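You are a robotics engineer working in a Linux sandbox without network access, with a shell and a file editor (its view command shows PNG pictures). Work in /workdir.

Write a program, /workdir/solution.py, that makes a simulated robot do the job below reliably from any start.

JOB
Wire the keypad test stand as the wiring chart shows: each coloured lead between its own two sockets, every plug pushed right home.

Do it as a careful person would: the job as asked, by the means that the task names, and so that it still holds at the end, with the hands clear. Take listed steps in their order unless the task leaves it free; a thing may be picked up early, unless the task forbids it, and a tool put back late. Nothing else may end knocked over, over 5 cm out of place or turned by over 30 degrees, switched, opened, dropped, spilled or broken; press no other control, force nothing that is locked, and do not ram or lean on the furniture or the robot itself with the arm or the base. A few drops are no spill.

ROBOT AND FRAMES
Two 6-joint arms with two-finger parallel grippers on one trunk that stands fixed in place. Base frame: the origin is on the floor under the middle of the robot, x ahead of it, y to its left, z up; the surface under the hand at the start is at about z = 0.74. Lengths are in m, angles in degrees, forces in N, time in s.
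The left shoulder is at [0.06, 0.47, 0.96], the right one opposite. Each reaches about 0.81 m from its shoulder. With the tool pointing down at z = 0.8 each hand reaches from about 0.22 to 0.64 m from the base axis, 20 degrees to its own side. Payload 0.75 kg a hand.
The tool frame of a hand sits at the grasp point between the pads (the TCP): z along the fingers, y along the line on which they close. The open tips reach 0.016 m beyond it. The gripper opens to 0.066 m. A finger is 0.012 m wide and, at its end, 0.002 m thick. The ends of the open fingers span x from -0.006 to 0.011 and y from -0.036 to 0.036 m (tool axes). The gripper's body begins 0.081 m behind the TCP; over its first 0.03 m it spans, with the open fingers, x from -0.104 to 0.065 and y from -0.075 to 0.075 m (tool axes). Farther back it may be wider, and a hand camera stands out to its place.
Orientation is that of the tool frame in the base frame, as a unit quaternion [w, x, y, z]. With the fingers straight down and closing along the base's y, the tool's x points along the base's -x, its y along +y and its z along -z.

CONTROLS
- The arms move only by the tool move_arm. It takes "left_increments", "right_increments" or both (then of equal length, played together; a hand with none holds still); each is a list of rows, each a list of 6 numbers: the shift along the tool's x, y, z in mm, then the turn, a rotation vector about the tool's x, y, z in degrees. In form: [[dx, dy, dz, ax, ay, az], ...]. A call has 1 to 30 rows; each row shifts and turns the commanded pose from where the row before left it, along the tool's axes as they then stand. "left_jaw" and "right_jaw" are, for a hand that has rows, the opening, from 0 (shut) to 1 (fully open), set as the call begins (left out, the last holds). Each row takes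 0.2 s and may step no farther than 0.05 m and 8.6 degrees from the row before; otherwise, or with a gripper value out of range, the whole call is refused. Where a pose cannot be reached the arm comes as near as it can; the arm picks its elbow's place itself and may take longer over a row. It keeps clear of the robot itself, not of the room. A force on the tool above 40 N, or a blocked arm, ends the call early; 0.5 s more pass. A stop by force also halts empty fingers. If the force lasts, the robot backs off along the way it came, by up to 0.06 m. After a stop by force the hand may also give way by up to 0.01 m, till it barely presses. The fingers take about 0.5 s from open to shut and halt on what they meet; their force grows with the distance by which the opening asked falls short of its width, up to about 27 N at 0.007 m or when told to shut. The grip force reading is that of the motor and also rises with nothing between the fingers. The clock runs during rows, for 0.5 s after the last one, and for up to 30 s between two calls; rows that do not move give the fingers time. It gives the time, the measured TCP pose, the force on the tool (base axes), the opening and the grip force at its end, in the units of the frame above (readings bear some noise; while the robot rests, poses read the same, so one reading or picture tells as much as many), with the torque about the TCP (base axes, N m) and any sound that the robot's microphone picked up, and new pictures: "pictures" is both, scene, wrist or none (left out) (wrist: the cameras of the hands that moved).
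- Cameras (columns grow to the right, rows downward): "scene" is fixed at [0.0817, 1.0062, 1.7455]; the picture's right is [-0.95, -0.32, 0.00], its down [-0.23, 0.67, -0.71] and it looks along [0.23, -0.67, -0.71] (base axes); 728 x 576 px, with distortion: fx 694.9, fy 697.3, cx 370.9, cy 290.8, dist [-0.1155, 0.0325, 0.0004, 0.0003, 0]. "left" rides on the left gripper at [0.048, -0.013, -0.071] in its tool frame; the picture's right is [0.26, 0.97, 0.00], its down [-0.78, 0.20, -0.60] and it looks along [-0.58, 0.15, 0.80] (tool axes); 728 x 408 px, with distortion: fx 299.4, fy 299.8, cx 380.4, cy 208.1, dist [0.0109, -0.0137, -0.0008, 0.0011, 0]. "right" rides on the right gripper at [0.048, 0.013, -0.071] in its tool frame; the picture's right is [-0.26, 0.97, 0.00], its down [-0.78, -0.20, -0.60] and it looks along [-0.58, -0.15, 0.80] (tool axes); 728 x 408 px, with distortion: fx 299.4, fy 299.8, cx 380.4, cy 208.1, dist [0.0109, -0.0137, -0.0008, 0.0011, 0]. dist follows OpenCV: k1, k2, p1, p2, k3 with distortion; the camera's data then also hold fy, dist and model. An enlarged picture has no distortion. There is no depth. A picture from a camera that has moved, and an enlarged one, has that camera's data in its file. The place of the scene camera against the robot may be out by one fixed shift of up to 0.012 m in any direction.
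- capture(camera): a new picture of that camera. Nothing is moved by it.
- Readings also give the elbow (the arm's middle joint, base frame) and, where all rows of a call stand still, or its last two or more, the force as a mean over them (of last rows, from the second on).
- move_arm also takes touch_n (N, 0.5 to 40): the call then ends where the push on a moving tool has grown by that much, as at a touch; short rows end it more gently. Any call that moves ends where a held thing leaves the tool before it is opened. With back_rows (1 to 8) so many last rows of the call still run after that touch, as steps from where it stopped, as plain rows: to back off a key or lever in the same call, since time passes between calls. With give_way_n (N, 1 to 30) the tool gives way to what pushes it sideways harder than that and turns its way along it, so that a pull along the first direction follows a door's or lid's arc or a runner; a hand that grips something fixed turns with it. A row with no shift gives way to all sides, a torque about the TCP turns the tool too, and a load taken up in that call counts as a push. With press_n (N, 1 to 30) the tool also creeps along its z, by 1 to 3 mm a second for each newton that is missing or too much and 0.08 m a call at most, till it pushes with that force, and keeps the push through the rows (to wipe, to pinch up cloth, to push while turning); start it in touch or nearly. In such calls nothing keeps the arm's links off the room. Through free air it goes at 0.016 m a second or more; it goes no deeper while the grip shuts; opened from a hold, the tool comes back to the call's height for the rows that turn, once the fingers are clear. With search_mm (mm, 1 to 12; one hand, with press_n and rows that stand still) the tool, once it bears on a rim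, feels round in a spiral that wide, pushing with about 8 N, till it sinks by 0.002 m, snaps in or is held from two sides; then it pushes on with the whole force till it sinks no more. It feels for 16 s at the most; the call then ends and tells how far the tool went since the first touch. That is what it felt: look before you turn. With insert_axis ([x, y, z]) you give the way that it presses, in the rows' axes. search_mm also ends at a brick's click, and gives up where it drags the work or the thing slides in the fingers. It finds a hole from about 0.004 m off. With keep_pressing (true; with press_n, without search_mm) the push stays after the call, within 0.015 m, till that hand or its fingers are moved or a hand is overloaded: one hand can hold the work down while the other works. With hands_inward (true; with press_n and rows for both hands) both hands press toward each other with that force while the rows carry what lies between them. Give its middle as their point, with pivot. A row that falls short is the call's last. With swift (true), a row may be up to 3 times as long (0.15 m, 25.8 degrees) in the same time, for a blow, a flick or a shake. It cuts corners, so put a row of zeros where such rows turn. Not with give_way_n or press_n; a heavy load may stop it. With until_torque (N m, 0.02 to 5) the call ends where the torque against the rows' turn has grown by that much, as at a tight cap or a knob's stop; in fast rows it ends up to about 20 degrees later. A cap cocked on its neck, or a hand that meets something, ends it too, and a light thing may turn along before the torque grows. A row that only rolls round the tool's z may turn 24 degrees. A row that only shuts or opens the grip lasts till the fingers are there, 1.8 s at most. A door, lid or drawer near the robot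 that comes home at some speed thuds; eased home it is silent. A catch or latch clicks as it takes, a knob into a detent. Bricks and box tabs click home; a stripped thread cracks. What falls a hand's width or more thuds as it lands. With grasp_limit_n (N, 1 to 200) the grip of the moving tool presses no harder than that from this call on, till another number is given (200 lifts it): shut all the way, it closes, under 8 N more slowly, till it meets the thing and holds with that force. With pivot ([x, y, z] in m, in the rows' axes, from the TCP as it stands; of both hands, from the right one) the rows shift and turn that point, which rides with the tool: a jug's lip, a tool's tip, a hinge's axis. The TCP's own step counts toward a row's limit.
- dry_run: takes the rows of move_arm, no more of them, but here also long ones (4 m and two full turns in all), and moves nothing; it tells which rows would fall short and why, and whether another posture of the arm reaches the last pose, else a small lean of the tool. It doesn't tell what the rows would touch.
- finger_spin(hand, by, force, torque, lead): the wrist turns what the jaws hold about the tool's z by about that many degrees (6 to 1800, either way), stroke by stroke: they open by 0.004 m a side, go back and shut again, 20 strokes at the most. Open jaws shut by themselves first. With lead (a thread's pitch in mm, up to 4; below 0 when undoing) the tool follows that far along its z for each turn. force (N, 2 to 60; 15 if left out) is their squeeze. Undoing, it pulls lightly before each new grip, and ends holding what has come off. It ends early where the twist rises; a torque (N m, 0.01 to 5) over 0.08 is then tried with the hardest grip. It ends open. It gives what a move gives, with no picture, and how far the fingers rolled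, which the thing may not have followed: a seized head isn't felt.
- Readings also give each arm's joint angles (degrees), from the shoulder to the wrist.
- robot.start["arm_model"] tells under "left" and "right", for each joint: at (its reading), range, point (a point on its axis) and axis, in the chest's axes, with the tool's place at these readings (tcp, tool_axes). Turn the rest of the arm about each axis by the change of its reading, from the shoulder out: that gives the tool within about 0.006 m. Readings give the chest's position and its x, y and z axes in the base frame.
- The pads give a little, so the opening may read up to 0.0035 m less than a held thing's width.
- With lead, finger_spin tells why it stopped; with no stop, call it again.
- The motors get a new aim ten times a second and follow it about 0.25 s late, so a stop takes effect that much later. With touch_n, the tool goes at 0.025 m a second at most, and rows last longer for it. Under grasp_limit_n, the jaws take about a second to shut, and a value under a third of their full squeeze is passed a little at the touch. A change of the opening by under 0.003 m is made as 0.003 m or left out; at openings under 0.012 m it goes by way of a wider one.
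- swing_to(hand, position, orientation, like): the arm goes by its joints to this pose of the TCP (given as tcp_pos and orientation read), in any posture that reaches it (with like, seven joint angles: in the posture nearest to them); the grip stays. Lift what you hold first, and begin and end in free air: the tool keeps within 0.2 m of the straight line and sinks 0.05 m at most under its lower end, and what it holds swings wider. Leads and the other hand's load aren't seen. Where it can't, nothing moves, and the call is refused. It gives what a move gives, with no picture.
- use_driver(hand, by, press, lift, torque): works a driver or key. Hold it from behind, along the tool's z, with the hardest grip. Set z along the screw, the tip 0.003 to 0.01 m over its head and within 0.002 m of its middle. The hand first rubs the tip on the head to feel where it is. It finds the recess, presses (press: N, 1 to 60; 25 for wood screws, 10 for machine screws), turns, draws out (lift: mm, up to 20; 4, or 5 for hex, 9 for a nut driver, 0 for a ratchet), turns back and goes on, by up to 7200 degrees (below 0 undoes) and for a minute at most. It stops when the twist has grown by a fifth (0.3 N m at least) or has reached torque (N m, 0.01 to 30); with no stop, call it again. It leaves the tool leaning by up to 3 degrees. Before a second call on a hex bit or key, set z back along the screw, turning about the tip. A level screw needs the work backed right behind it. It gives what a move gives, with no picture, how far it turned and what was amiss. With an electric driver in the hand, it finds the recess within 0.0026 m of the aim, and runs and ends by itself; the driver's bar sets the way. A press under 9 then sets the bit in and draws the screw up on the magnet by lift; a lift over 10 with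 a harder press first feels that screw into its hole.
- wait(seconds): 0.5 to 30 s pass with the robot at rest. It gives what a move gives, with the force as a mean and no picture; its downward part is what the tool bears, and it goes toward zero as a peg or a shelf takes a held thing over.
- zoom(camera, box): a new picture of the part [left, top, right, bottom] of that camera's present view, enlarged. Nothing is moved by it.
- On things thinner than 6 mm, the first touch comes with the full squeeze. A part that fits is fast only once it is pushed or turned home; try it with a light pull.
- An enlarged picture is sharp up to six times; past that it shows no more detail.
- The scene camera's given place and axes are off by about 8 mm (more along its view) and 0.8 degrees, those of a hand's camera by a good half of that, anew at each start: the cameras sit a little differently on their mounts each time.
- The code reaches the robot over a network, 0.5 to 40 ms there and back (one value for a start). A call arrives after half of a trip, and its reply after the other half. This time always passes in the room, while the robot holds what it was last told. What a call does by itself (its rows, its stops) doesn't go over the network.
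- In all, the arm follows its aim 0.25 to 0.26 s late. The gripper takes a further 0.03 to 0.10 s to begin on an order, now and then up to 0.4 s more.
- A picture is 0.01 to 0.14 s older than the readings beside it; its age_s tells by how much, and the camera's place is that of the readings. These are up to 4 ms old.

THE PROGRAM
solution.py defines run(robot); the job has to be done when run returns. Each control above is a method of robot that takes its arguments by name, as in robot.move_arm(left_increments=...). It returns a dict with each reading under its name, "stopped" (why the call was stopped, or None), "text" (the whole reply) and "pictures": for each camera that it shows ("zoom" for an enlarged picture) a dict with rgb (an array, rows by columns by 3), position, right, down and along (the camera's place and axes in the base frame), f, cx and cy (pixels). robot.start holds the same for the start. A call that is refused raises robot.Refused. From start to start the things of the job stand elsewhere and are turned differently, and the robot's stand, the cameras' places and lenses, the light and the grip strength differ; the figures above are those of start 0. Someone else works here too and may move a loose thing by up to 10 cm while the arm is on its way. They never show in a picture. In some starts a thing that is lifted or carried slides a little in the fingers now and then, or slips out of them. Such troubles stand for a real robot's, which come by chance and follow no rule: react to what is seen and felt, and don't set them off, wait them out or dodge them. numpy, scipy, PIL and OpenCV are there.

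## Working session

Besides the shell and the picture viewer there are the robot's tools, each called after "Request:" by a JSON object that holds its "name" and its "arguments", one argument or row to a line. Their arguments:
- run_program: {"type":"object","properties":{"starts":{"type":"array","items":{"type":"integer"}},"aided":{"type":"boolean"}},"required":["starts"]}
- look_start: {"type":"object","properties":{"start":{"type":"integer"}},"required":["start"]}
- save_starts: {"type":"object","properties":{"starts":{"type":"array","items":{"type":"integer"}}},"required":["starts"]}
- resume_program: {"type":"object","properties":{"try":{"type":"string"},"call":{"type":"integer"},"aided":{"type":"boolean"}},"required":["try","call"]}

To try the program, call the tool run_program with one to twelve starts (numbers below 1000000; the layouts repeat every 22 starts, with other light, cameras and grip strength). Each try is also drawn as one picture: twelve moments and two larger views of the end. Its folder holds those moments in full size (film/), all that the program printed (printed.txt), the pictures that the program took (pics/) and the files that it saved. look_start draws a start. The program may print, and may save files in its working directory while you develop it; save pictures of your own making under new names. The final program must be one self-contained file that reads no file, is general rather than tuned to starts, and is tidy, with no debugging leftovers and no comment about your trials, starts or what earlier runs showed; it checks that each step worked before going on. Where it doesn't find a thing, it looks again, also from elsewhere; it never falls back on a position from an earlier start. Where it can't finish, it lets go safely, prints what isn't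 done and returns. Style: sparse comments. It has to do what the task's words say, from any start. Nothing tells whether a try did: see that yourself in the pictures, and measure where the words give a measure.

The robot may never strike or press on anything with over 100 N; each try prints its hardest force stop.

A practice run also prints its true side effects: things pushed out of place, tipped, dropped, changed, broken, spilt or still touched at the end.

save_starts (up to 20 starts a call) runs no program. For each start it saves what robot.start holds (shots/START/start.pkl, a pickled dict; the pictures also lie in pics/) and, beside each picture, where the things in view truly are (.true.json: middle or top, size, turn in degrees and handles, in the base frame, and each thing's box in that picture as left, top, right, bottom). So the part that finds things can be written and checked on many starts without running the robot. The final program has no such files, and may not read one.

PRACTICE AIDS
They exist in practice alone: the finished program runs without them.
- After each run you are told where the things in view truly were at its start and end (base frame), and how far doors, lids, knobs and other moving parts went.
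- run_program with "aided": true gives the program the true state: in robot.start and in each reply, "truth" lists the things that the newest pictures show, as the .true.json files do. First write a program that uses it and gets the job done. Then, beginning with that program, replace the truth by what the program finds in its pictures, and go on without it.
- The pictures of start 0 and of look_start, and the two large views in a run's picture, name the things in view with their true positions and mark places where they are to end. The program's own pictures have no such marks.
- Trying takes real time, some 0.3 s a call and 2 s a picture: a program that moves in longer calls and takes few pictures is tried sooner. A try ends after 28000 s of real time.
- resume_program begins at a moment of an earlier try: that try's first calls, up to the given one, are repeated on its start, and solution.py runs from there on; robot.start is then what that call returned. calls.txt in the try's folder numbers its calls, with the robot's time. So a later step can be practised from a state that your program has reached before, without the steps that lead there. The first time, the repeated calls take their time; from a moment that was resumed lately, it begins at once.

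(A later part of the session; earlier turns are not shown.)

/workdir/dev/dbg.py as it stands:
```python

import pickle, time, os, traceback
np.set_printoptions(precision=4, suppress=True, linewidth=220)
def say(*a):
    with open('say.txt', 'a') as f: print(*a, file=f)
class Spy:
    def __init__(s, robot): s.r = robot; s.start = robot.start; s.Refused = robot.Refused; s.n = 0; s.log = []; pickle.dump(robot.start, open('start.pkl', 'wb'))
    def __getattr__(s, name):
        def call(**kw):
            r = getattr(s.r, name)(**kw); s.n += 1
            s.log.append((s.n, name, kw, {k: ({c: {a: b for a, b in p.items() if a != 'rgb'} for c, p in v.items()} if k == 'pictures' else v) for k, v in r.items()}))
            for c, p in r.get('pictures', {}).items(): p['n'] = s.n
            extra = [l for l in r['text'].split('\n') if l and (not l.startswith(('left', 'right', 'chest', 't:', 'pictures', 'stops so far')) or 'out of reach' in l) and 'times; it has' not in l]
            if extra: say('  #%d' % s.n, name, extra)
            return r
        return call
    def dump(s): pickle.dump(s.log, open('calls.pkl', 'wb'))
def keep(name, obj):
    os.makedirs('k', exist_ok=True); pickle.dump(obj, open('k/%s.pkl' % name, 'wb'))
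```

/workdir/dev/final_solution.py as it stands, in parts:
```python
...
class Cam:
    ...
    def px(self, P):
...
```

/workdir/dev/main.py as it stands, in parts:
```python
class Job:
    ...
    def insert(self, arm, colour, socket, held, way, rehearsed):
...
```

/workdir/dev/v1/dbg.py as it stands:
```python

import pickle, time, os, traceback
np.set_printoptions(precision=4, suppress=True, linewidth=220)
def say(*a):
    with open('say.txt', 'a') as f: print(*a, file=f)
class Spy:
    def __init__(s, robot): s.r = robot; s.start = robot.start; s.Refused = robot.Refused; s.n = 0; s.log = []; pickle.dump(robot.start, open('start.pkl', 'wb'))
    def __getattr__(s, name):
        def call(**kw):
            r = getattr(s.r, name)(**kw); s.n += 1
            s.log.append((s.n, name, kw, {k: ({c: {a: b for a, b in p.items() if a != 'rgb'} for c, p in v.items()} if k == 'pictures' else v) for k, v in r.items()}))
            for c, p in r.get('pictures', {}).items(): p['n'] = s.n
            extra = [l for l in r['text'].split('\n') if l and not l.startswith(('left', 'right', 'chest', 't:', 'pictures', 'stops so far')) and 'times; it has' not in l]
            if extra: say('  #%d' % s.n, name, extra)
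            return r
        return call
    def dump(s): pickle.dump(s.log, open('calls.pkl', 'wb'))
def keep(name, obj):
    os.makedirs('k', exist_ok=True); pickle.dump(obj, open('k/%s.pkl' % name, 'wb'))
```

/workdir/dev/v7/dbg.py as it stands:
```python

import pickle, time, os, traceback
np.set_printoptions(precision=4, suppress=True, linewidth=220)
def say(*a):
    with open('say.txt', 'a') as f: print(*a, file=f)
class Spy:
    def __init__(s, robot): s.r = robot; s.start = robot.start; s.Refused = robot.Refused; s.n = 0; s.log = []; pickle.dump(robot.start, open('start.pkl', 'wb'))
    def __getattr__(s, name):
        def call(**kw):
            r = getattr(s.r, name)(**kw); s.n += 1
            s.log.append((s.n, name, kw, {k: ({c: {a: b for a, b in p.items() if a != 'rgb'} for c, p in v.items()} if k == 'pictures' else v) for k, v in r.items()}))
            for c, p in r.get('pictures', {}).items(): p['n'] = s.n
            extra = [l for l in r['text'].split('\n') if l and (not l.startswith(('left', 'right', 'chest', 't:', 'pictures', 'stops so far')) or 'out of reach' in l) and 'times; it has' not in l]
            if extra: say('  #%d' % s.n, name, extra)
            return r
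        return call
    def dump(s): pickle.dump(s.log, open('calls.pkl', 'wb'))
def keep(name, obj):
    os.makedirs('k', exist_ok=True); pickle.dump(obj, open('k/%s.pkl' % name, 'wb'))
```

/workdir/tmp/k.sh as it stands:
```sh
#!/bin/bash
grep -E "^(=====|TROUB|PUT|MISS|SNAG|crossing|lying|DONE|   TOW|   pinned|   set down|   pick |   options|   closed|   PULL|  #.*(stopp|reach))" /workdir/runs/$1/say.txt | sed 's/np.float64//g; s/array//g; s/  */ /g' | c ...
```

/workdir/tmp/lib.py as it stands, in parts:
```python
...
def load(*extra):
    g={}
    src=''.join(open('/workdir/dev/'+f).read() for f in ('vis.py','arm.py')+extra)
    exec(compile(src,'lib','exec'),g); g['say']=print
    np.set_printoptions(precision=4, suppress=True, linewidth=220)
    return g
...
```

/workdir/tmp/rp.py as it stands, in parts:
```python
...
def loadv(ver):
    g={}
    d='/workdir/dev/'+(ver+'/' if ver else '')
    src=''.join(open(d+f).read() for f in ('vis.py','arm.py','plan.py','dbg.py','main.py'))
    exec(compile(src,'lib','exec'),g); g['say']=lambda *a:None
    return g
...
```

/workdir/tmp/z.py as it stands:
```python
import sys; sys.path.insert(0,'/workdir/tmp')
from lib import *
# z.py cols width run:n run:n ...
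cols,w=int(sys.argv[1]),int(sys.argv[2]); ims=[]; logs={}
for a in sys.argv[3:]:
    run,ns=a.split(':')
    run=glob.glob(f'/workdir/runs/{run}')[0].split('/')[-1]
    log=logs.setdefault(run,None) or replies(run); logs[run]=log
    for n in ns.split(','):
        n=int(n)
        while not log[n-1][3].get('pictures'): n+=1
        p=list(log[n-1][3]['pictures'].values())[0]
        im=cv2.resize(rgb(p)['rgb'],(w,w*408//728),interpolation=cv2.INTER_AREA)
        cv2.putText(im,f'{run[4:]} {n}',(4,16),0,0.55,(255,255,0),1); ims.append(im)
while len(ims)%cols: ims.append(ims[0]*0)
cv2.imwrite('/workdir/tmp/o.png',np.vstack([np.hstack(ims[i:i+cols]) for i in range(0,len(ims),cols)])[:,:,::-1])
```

View /workdir/tmp/o.png

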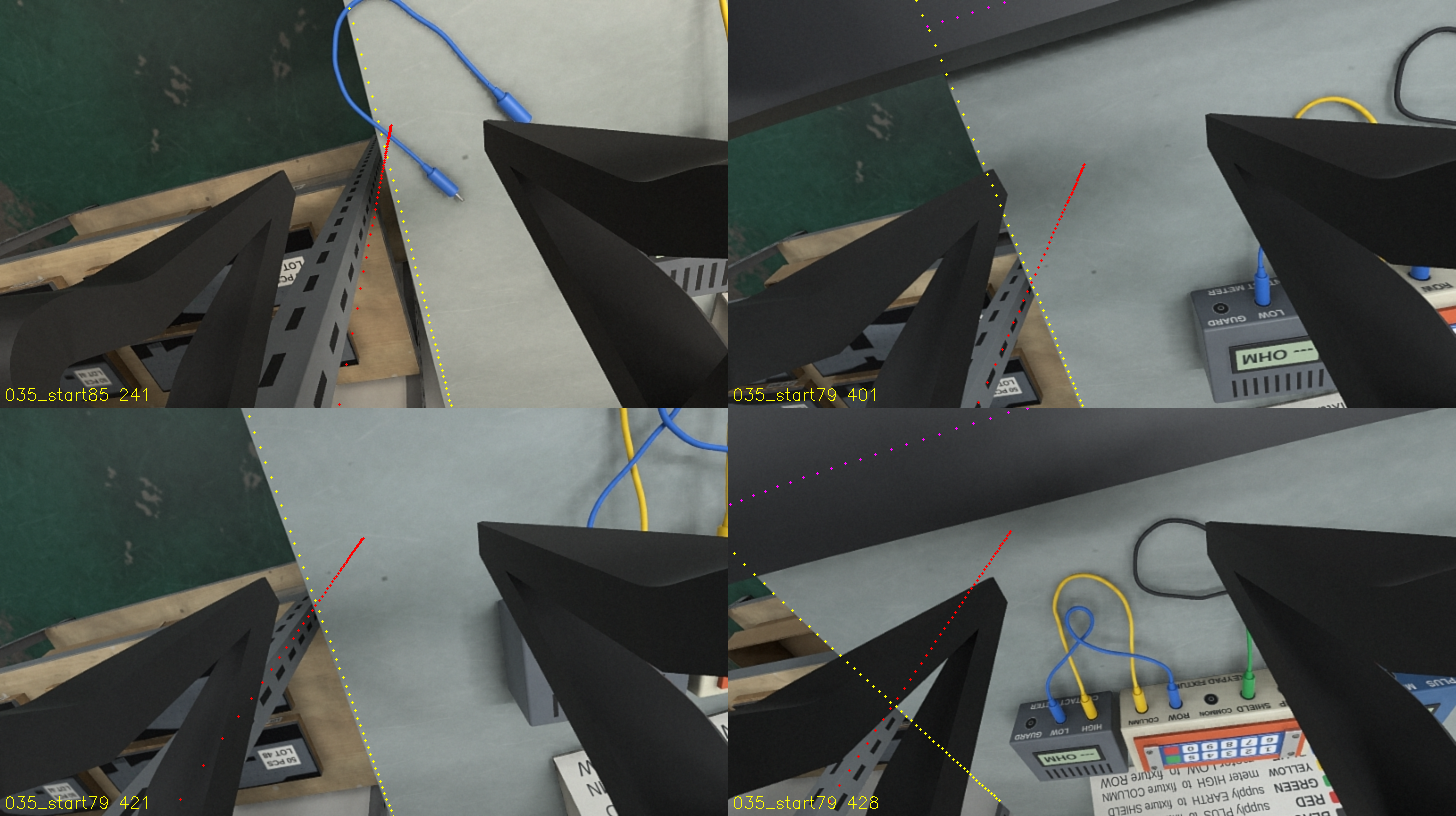

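```bash
cd /workdir && awk '/call 167/{p=1} /call 196/{p=0} p' runs/035_start79/say.txt | grep -v " move " | sed 's/np.float64//g; s/np.int64//g; s/array//g; s/  */ /g' | cut -c1-170; python tmp/z.py 3 520 035_start79:27,151,152,158,159,168,169,172,174,175,177,179
```

```text
===== black [1, 5] call 167
 plugs black [(0.65, [-0.138, 0.1], 60), (0.64, [-0.138, 0.041], -105)]
 plugs black [(0.69, [-0.134, 0.104], 65), (0.63, [-0.138, 0.04], -105)]
 plugs black [(0.62, [-0.133, 0.109], 75)]
 plugs black [(0.68, [-0.134, 0.088], -110), (0.66, [-0.132, 0.058], -90), (0.64, [-0.153, 0.07], 55)]
 plugs black [(0.9, [-0.154, 0.072], 55)]
 options [(2.19, [-0.145, 0.086], 1, 'left', 15, True), (2.11, [-0.145, 0.086], 5, 'left', 15, True)]
left t 231.9 creep 3 mm [-0.1 -2.4 1.3] F [-1.6 1.1 0.6] open 0.0318
 shift [ 0. -0.4 0. ] 0.98 77
 CORR wide [ 0.56 0.25 -0.67]
 plugs black [(0.84, [-0.13, 0.106], 90), (0.81, [-0.169, 0.047], -130), (0.73, [-0.148, 0.081], 70)]
 plugs black [(0.69, [-0.155, 0.06], -110), (0.64, [-0.136, 0.103], 65)]
 lying Fit(count=(36), share=(0.2011173184357542), origin=([-0.1322, 0.1106, 0.0112]), axis=([-0.1596, 0.9872, 0.0022]))
TROUBLE the black plug does not lie as it was seen 

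===== black [1, 5] call 180
 plugs black [(0.71, [-0.133, 0.103], 90), (0.67, [-0.129, 0.064], 75)]
 plugs black [(0.67, [-0.129, 0.065], 75), (0.63, [-0.153, 0.071], 55)]
 plugs black [(0.68, [-0.133, 0.105], 65), (0.66, [-0.137, 0.041], -105), (0.65, [-0.162, 0.053], -120)]
 plugs black [(0.68, [-0.134, 0.105], 65), (0.66, [-0.128, 0.077], -80)]
 plugs black []
 plugs black [(0.63, [-0.132, 0.042], -90)]
 plugs black [(0.69, [-0.131, 0.067], 80), (0.69, [-0.165, 0.046], -115), (0.68, [-0.136, 0.104], 65), (0.65, [-0.138, 0.036], -105)]
 plugs black [(0.86, [-0.155, 0.07], 50)]
 options [(2.37, [-0.144, 0.083], 1, 'left', 15, True), (2.28, [-0.144, 0.083], 5, 'left', 15, True)]
left t 264.1 creep 3 mm [ 0.1 -0.6 -0.4] F [-1.5 2.1 0.5] open 0.0318
 shift [ 0. -0.8 0.4] 0.98 79
 CORR wide [ 0.14 0.4 -0.57]
 plugs black [(0.84, [-0.129, 0.106], 90), (0.78, [-0.168, 0.048], -130), (0.7, [-0.147, 0.08], 70), (0.62, [-0.135, 0.038], -105)]
 plugs black [(0.89, [-0.157, 0.064], 55), (0.72, [-0.133, 0.054], 80)]
 lying Fit(count=(38), share=(0.24836601307189543), origin=([-0.1607, 0.05 , 0.0031]), axis=([-0.4756, -0.8796, 0.0043]))
TROUBLE the black plug does not lie as it was seen 
```

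View /workdir/tmp/o.png

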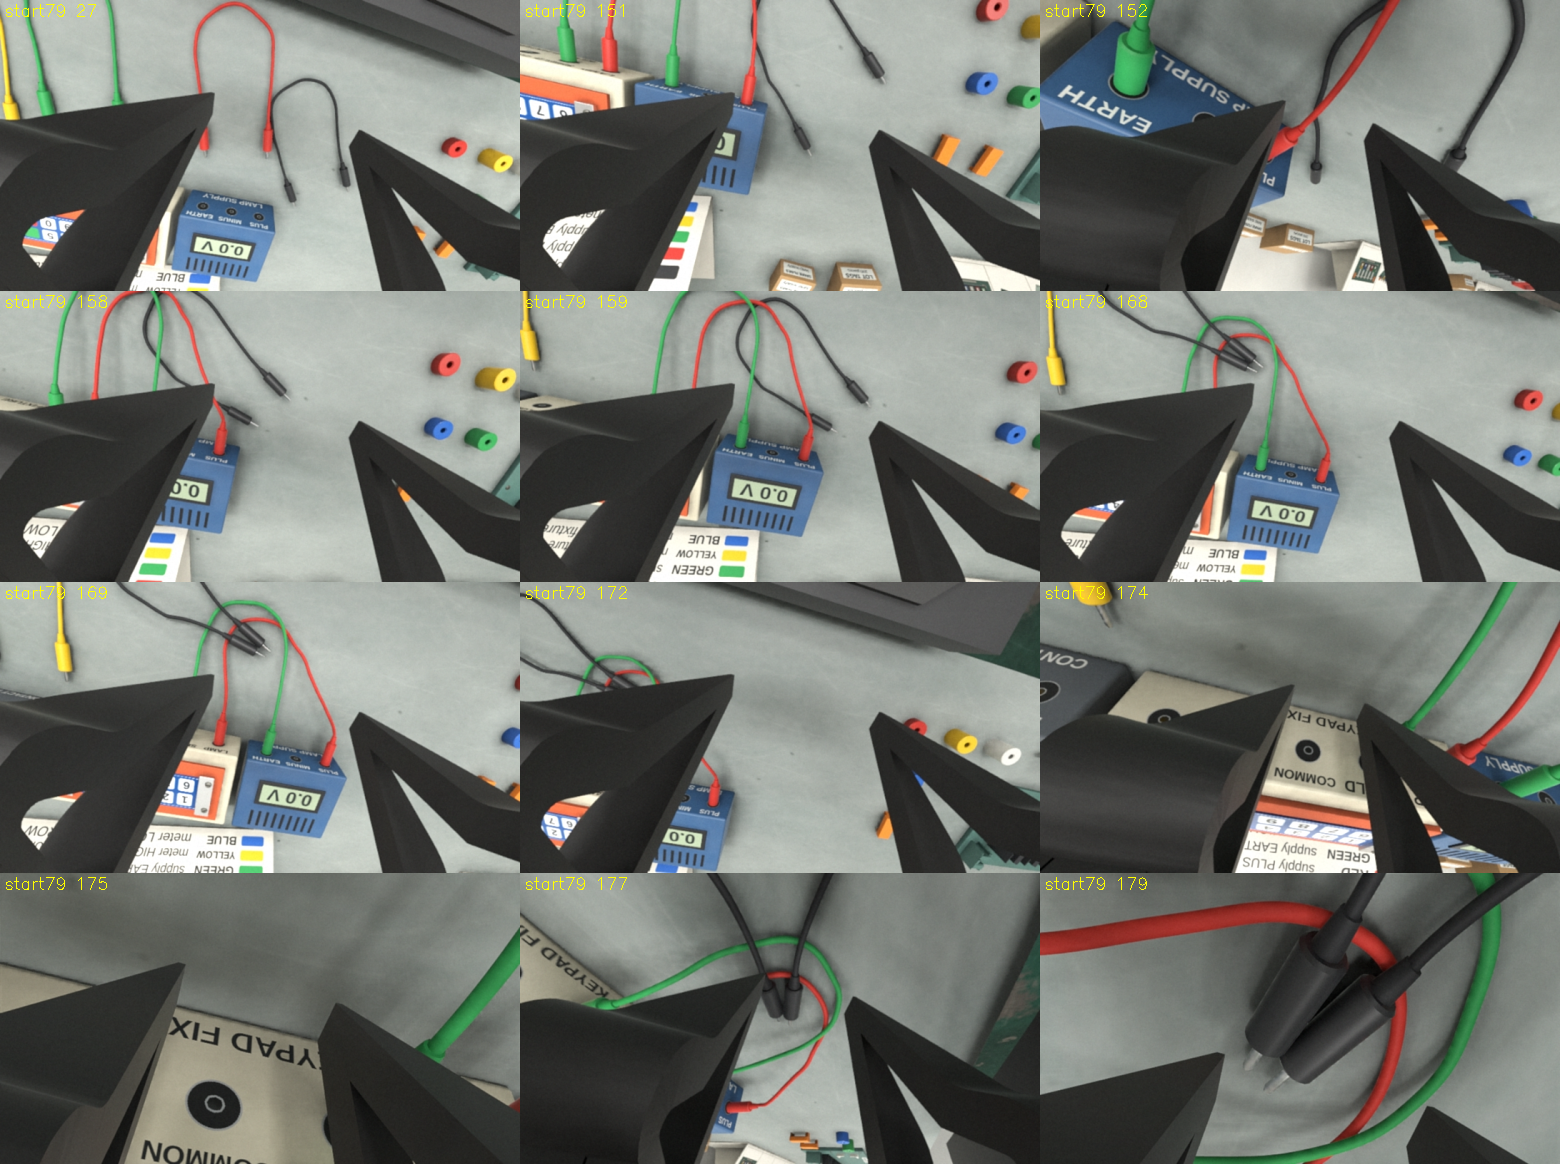

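```bash
cd /workdir && grep -B5 -A3 -E "#156 " runs/035_start79/say.txt | cut -c1-150; python - <<'E'
import pickle
log=pickle.load(open('/workdir/runs/035_start79/calls.pkl','rb'))
for n in (155,156,157):
    r=log[n-1][3]; print(n,r['left_tcp_pos'],r['left_orientation'],r['left_contact_force'],r['left_moment'],r['left_joint angles'],r['left_opening'],len(log[n-1][2].get('left_increments',[])))
E
ls runs/031_start54 runs/032_start46 tmp; diff <(tail -32 runs/032_start46/solution.py) <(tail -32 solution.py); grep -h "^crossing" runs/033*/say.txt runs/02[012]*/say.txt | grep -v None | wc -l
```

```text
left t 183.9 move 10 q [ 30.  13. 132. -40.  29.  90.] mm [3.2 0.4 3. ] F [-1.4 -0.4  0.7] open 0.0396
   cord -0.0010000000000000113 0.89857036
left t 185.1 creep 3 mm [ 1.8 -1.7 -0.2] F [-1.7  0.6 -0.1] open 0.0178
left t 186.2 creep 3 mm [1.3 0.6 0.7] F [-2.4  0.6  3.1] open 0.0178
   closed 0.0022 32.9 [3.5457 0.1812 0.2974]
  #156 move_arm ['stopped in row 13 (left hand): the arm was blocked; the commanded pose is now the measured one']
TROUBLE stopped in row 13 (left hand): the arm was blocked; the commanded pose is now the measured one 
left t 192.5 move 6 q [ 51.  18. 112. -27.  63. 125.] mm [-3.8 -4.5  0. ] F [ 0.3  0.5 -1.3] open 0.0237

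155 [0.3997, 0.3627, 0.7593] [0.18, -0.224, 0.957, 0.045] [-1.8, -0.3, 0.4] [0.1, -0.02, 0.0] [27.1, 23.1, 0.0, 129.9, -51.9, 22.1, 101.1] 0.0022 1
156 [0.3531, 0.2693, 0.7986] [0.194, -0.478, 0.848, 0.118] [4.2, 2.1, -1.0] [0.06, -0.01, 0.03] [48.0, 24.9, 0.0, 115.0, -31.3, 53.6, 128.6] 0.0026 13
157 [0.3407, 0.2486, 0.8533] [0.193, -0.474, 0.851, 0.116] [0.3, 0.5, -1.3] [-0.04, -0.05, -0.03] [51.4, 18.3, 0.0, 111.8, -27.2, 62.9, 125.0] 0.0237 6
runs/031_start54:
calls.txt
film.png
printed.txt
solution.py

runs/032_start46:
calls.txt
film
film.png
pics
printed.txt
solution.py

tmp:
a.pkl
a.png
a.txt
an1.py
an10.py
an11.py
an12.py
an13.py
an14.py
an2.py
an3.py
an4.py
an5.py
an6.py
an7.py
an8.py
an9.py
b.pkl
b.png
b.txt
b1.py
b2.py
b3.py
b46.py
c.png
cmp.py
d1.py
d2.py
d3.py
d4.py
eq.py
f1.py
f2.py
f3.py
f4.py
flex.pkl
flex.py
ins.py
k.sh
k1.py
lay.py
lib.py
looks.pkl
ly.py
o.png
o2.png
ov.py
ov2.py
p1.py
peep.py
pk.py
plugfits.pkl
prev_final.py
rp.py
s56.py
sc0.png
sc1.png
sc2.png
sc3.png
sh.py
sheet.py
sights.py
solution_v2.py
st.py
st2.py
sum.py
sv.py
t1.py
t2.py
t3.py
t4.py
t5.py
t6.py
t_swing.py
top.py
tr.py
v.sh
wrap.py
y.py
z.py
zdata.pkl
zposes.pkl
0a1,19
>         self.survey(left, (0.38, 0.23, 0.09))
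>         self.find_crossings()
>         say('lying', {c: [(round(s, 2), (o[:2] * 1000).round().tolist(), round(heading(a))) for s, o, a in v] for c, v in self.lying.items()})
>         for _ in range(3):
>             self.wire_all()
>             say('===== check', 'call', self.arms[0].robot.n)
>             self.home = {s for s in sorted(self.plugged, reverse=right in self.out) if self.attempt(self.make_sure, s)}
>             if self.home == set(self.wiring):
>                 return
> 
>     def report(self):
>         say('DONE', sorted(self.home), self.tries)
>         if not self.wiring:
>             print('Not done: no lead has been wired.')
>         for socket in sorted(set(self.wiring) - self.home):
>             colour = self.wiring[socket]
>             why = self.troubles.get(colour, 'it could not be confirmed')
>             print('Not done: the %s plug for socket %d from the left is not home (%s).' % (colour, socket + 1, why))
> 
2c21,32
<     robot.capture(camera='left')
---
>     robot = Spy(robot); say('')
>     job = Job(robot)
>     try:
>         job.work()
>     except Exception as trouble:
>         say(traceback.format_exc())
>         print('Stopped early:', trouble)
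>         job.get_clear()
>     with suppress(Failed):
>         job.use(None)
>     job.report()
>     say(robot.dump() or '')
26
```

```bash
cd /workdir && sed -n '100,112p;146,168p;345,375p;570,604p;655,675p' dev/main.py | cut -c1-260; grep -n -A24 "def move" dev/arm.py | cut -c1-200 | grep -n "say(" | cut -c1-80
```

```text
        return usable

    def plugs_in(self, arm, pic, colour, centre, reach):
        cam = arm.camera(pic)
        usable = self.table_mask(arm, cam)
        x, y = centre[:2]
        grid = table_grid(max(x - reach, -0.32), min(x + reach, 0.2), max(y - reach, -0.49), y + reach)
        found = [f for f in find_plugs(cam, colour, grid, usable) if -0.44 < f[1][1] < 0.5 and on_table(cam, usable, *f[1:])]
        say('   plugs', colour, [(round(f[0], 2), f[1][:2].round(3).tolist(), round(heading(f[2]))) for f in found])
        return [(score, c + axis * BODY_L / 2, axis) for score, c, axis in found
                if score > 0.75 and all(np.linalg.norm(c - f) > 0.02 for k, f in self.false if k == colour)]

    def look_down(self, centre, arm=None):
        return [plug for c in COLOURS if c != colour and self.open_sockets(c) for plug in self.lying[c]]

    def search(self, colour):
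        wanted = len(self.open_sockets(colour))
        known = [origin - axis * BODY_L / 2 for _, origin, axis in self.lying[colour]]
        last = np.mean(known, 0)[:2] if known else np.array([-0.08, SOCKET_Y[self.open_sockets(colour)].mean()])
        elsewhere = sorted((p for p in SWEEP if np.linalg.norm(p - last) > 0.04), key=lambda p: np.linalg.norm(p - last))
        found = []
        for k, place in enumerate([last] + elsewhere):
            found = distinct(self.overview(place, [colour])[colour] + found)[:wanted]
            sure = sum(f[0] > 0.95 for f in found)
            if sure == wanted or (sure and k >= 2) or (found and k >= 4):
                break
        self.lying[colour] = found
        return found

    def follow(self, colour, origin, axis):
        arm, pic = self.look_down(origin - axis * 0.075)
        found = self.plugs_in(arm, pic, colour, origin, 0.06)
        _, origin, axis = min(found, key=lambda f: np.linalg.norm(f[1] - origin), default=(0, origin, axis))
        cam = arm.camera(pic)
        usable = self.table_mask(arm, cam)
        return origin, trace_cord(cam, usable, colour, origin, axis), cam, foreign(cam.rgb, colour, 1.1) * usable
            way.append((np.r_[-0.085, way[-1][0][1:]], here[1]))
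        origin, axis = in_tool(here, origin, axis)
        return (origin * [1, 0, 1], unit(axis * [1, 0, 1])), way

    def tow(self, colour, origin, axis):
        """Draws a plug into the open by its cord."""
        self.caught.discard(colour)
        self.tows[colour] += 1
        self.tries[colour] += self.tows[colour] > 2
        origin, *view = self.follow(colour, origin, axis)
        plan = min(self.tow_plans(colour, origin, *view), key=lambda p: p[0], default=None)
        say('   TOW', origin.round(3), 'cover', last_cover(view[1], view[0], view[2]), 'call', self.arms[0].robot.n, plan and (round(plan[0], 2), plan[1].name, plan[2].round(3), round(heading(plan[3])), plan[4], plan[5][0].round(3), plan[6][1].round(3), round(
        if not plan:
            self.false.append((colour, origin - axis * BODY_L / 2))
            raise Failed('the %s cord cannot be taken' % colour)
        _, arm, point, along, tilt, end, plug = plan
        pose = grip_pose(*pinch(point, along, tilt))
        pic = self.use(arm).move(backed(pose, 0.1), backed(pose, HOVER), jaw=0.04, rest=1, look=True)
        point = centre_on_cord(arm.camera(pic), arm.unhidden(pic), colour, point, along)
        if point is None:
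            raise Failed('the %s cord does not lie as it was seen' % colour)
        pose = grip_pose(*pinch(point, along, tilt))
        for deeper in (0, 0.0025, 0.005):
            self.grip(arm, shifted(pose, -UP * deeper), 0.018)
            if arm.opening > 0.0006 or arm.force[2] > 8:
                break
        if not 0.0006 < arm.opening < 0.007:
            raise Failed('the %s cord was missed' % colour)
        self.lying[colour] = [plug] + [f for f in self.lying[colour] if np.linalg.norm(f[1] - origin) > 0.03][:1]
        arm.move(shifted(arm.pose(), UP * 0.04), shifted(end, UP * 0.04), step=0.02)
        self.lower(arm, end)
    def wire(self, colour):
        plugs = self.search(colour)
        if not plugs:
            self.false = []
            for socket in self.open_sockets(colour):
                self.make_sure(socket)
            raise Failed('no loose %s plug was found' % colour)
        if plug := self.stranded(colour, plugs):
            return self.tow(colour, *plug)
        origin, axis, socket, arm, tilt, direct = self.choose(colour, plugs)
        may_tow = self.tows[colour] < 4 or (self.tows[colour] + self.tries[colour]) % 3 > 0
        if may_tow and (colour in self.caught or self.pinned(colour, origin, axis, socket)):
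            return self.tow(colour, origin, axis)
        rehearsed = self.rehearse(arm, socket, tilt) if direct and arm in self.blinkered else None
        held, way = self.pick(arm, colour, origin, axis, tilt, may_tow)
        if not held:
            return
        self.attempts[socket, arm, tilt] += 1
        self.lying[colour] = [(score, dragged(o, socket), a) for score, o, a in plugs if o is not origin]
        self.false = []
        try:
            if not direct:
                self.tries[colour] += 1
                return self.set_down(arm, socket, way[1:])
            self.insert(arm, colour, socket, held, way[1:], rehearsed)
        except Failed:
            say('PUT BACK')
            if self.holding:
                self.caught.add(colour)
                self.lying[colour] = plugs
                self.put_back(arm, way)
            raise
        self.tows[colour] = 0
        if socket not in self.firm:
            self.make_sure(socket)
        return False

    def wire_all(self):
        while colour := self.next_colour():
            say('=====', colour, self.open_sockets(colour), 'call', self.arms[0].robot.n)
            self.attempt(self.wire, colour)
            say(self.arms[0].robot.dump() or '')
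            if sum(self.tries.values()) > 11: say(1 / 0)

    def attempt(self, step, what):
        try:
            return step(what)
        except (Failed, ValueError, cv2.error) as trouble:
            say('TROUBLE', trouble, '' if isinstance(trouble, Failed) else traceback.format_exc())
            colour = self.wiring.get(what, what)
            self.tries[colour] += 1
            self.troubles[colour] = trouble
            self.get_clear()

    def get_clear(self):
        for arm in self.out:
14:158-                say('RESYNC', np.degrees(change).round(1))
18:162-        say(self.name, 't %.1f' % self.reply['t'], 'move', len(rows), 'q'
```

```bash
cd /workdir && cat > tmp/edge.py <<'E'
import sys; sys.path.insert(0,'/workdir/tmp')
from rp import *
g=loadv('v7'); ims=[]
for run,sx,sy in (('034_start81',0.556,0.135),('034_start84',0.506,-0.015)):
    import json
    pic=json.load(open(f'/workdir/runs/{run}/pics/000_scene.json')); pic['rgb']=cv2.imread(f'/workdir/runs/{run}/pics/000_scene.png')
    cam=g['Cam'](pic); im=pic['rgb'].copy(); o=np.array([sx,sy,0.74])
    def line(a,b,c):
        for u in cam.px(np.linspace(a,b,60)+o): cv2.circle(im,tuple(int(v) for v in u),1,c,-1)
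    line([-0.4,-0.435,0],[0.3,-0.435,0],(0,255,255)); line([-0.3,-0.435,0],[-0.3,0.7,0],(255,0,255)); line([-0.3,0.44,0],[0.3,0.44,0],(0,255,0))
    ims.append(im)
cv2.imwrite('/workdir/tmp/o.png',np.hstack(ims))
E
python tmp/edge.py
```

```text
(no output)
```

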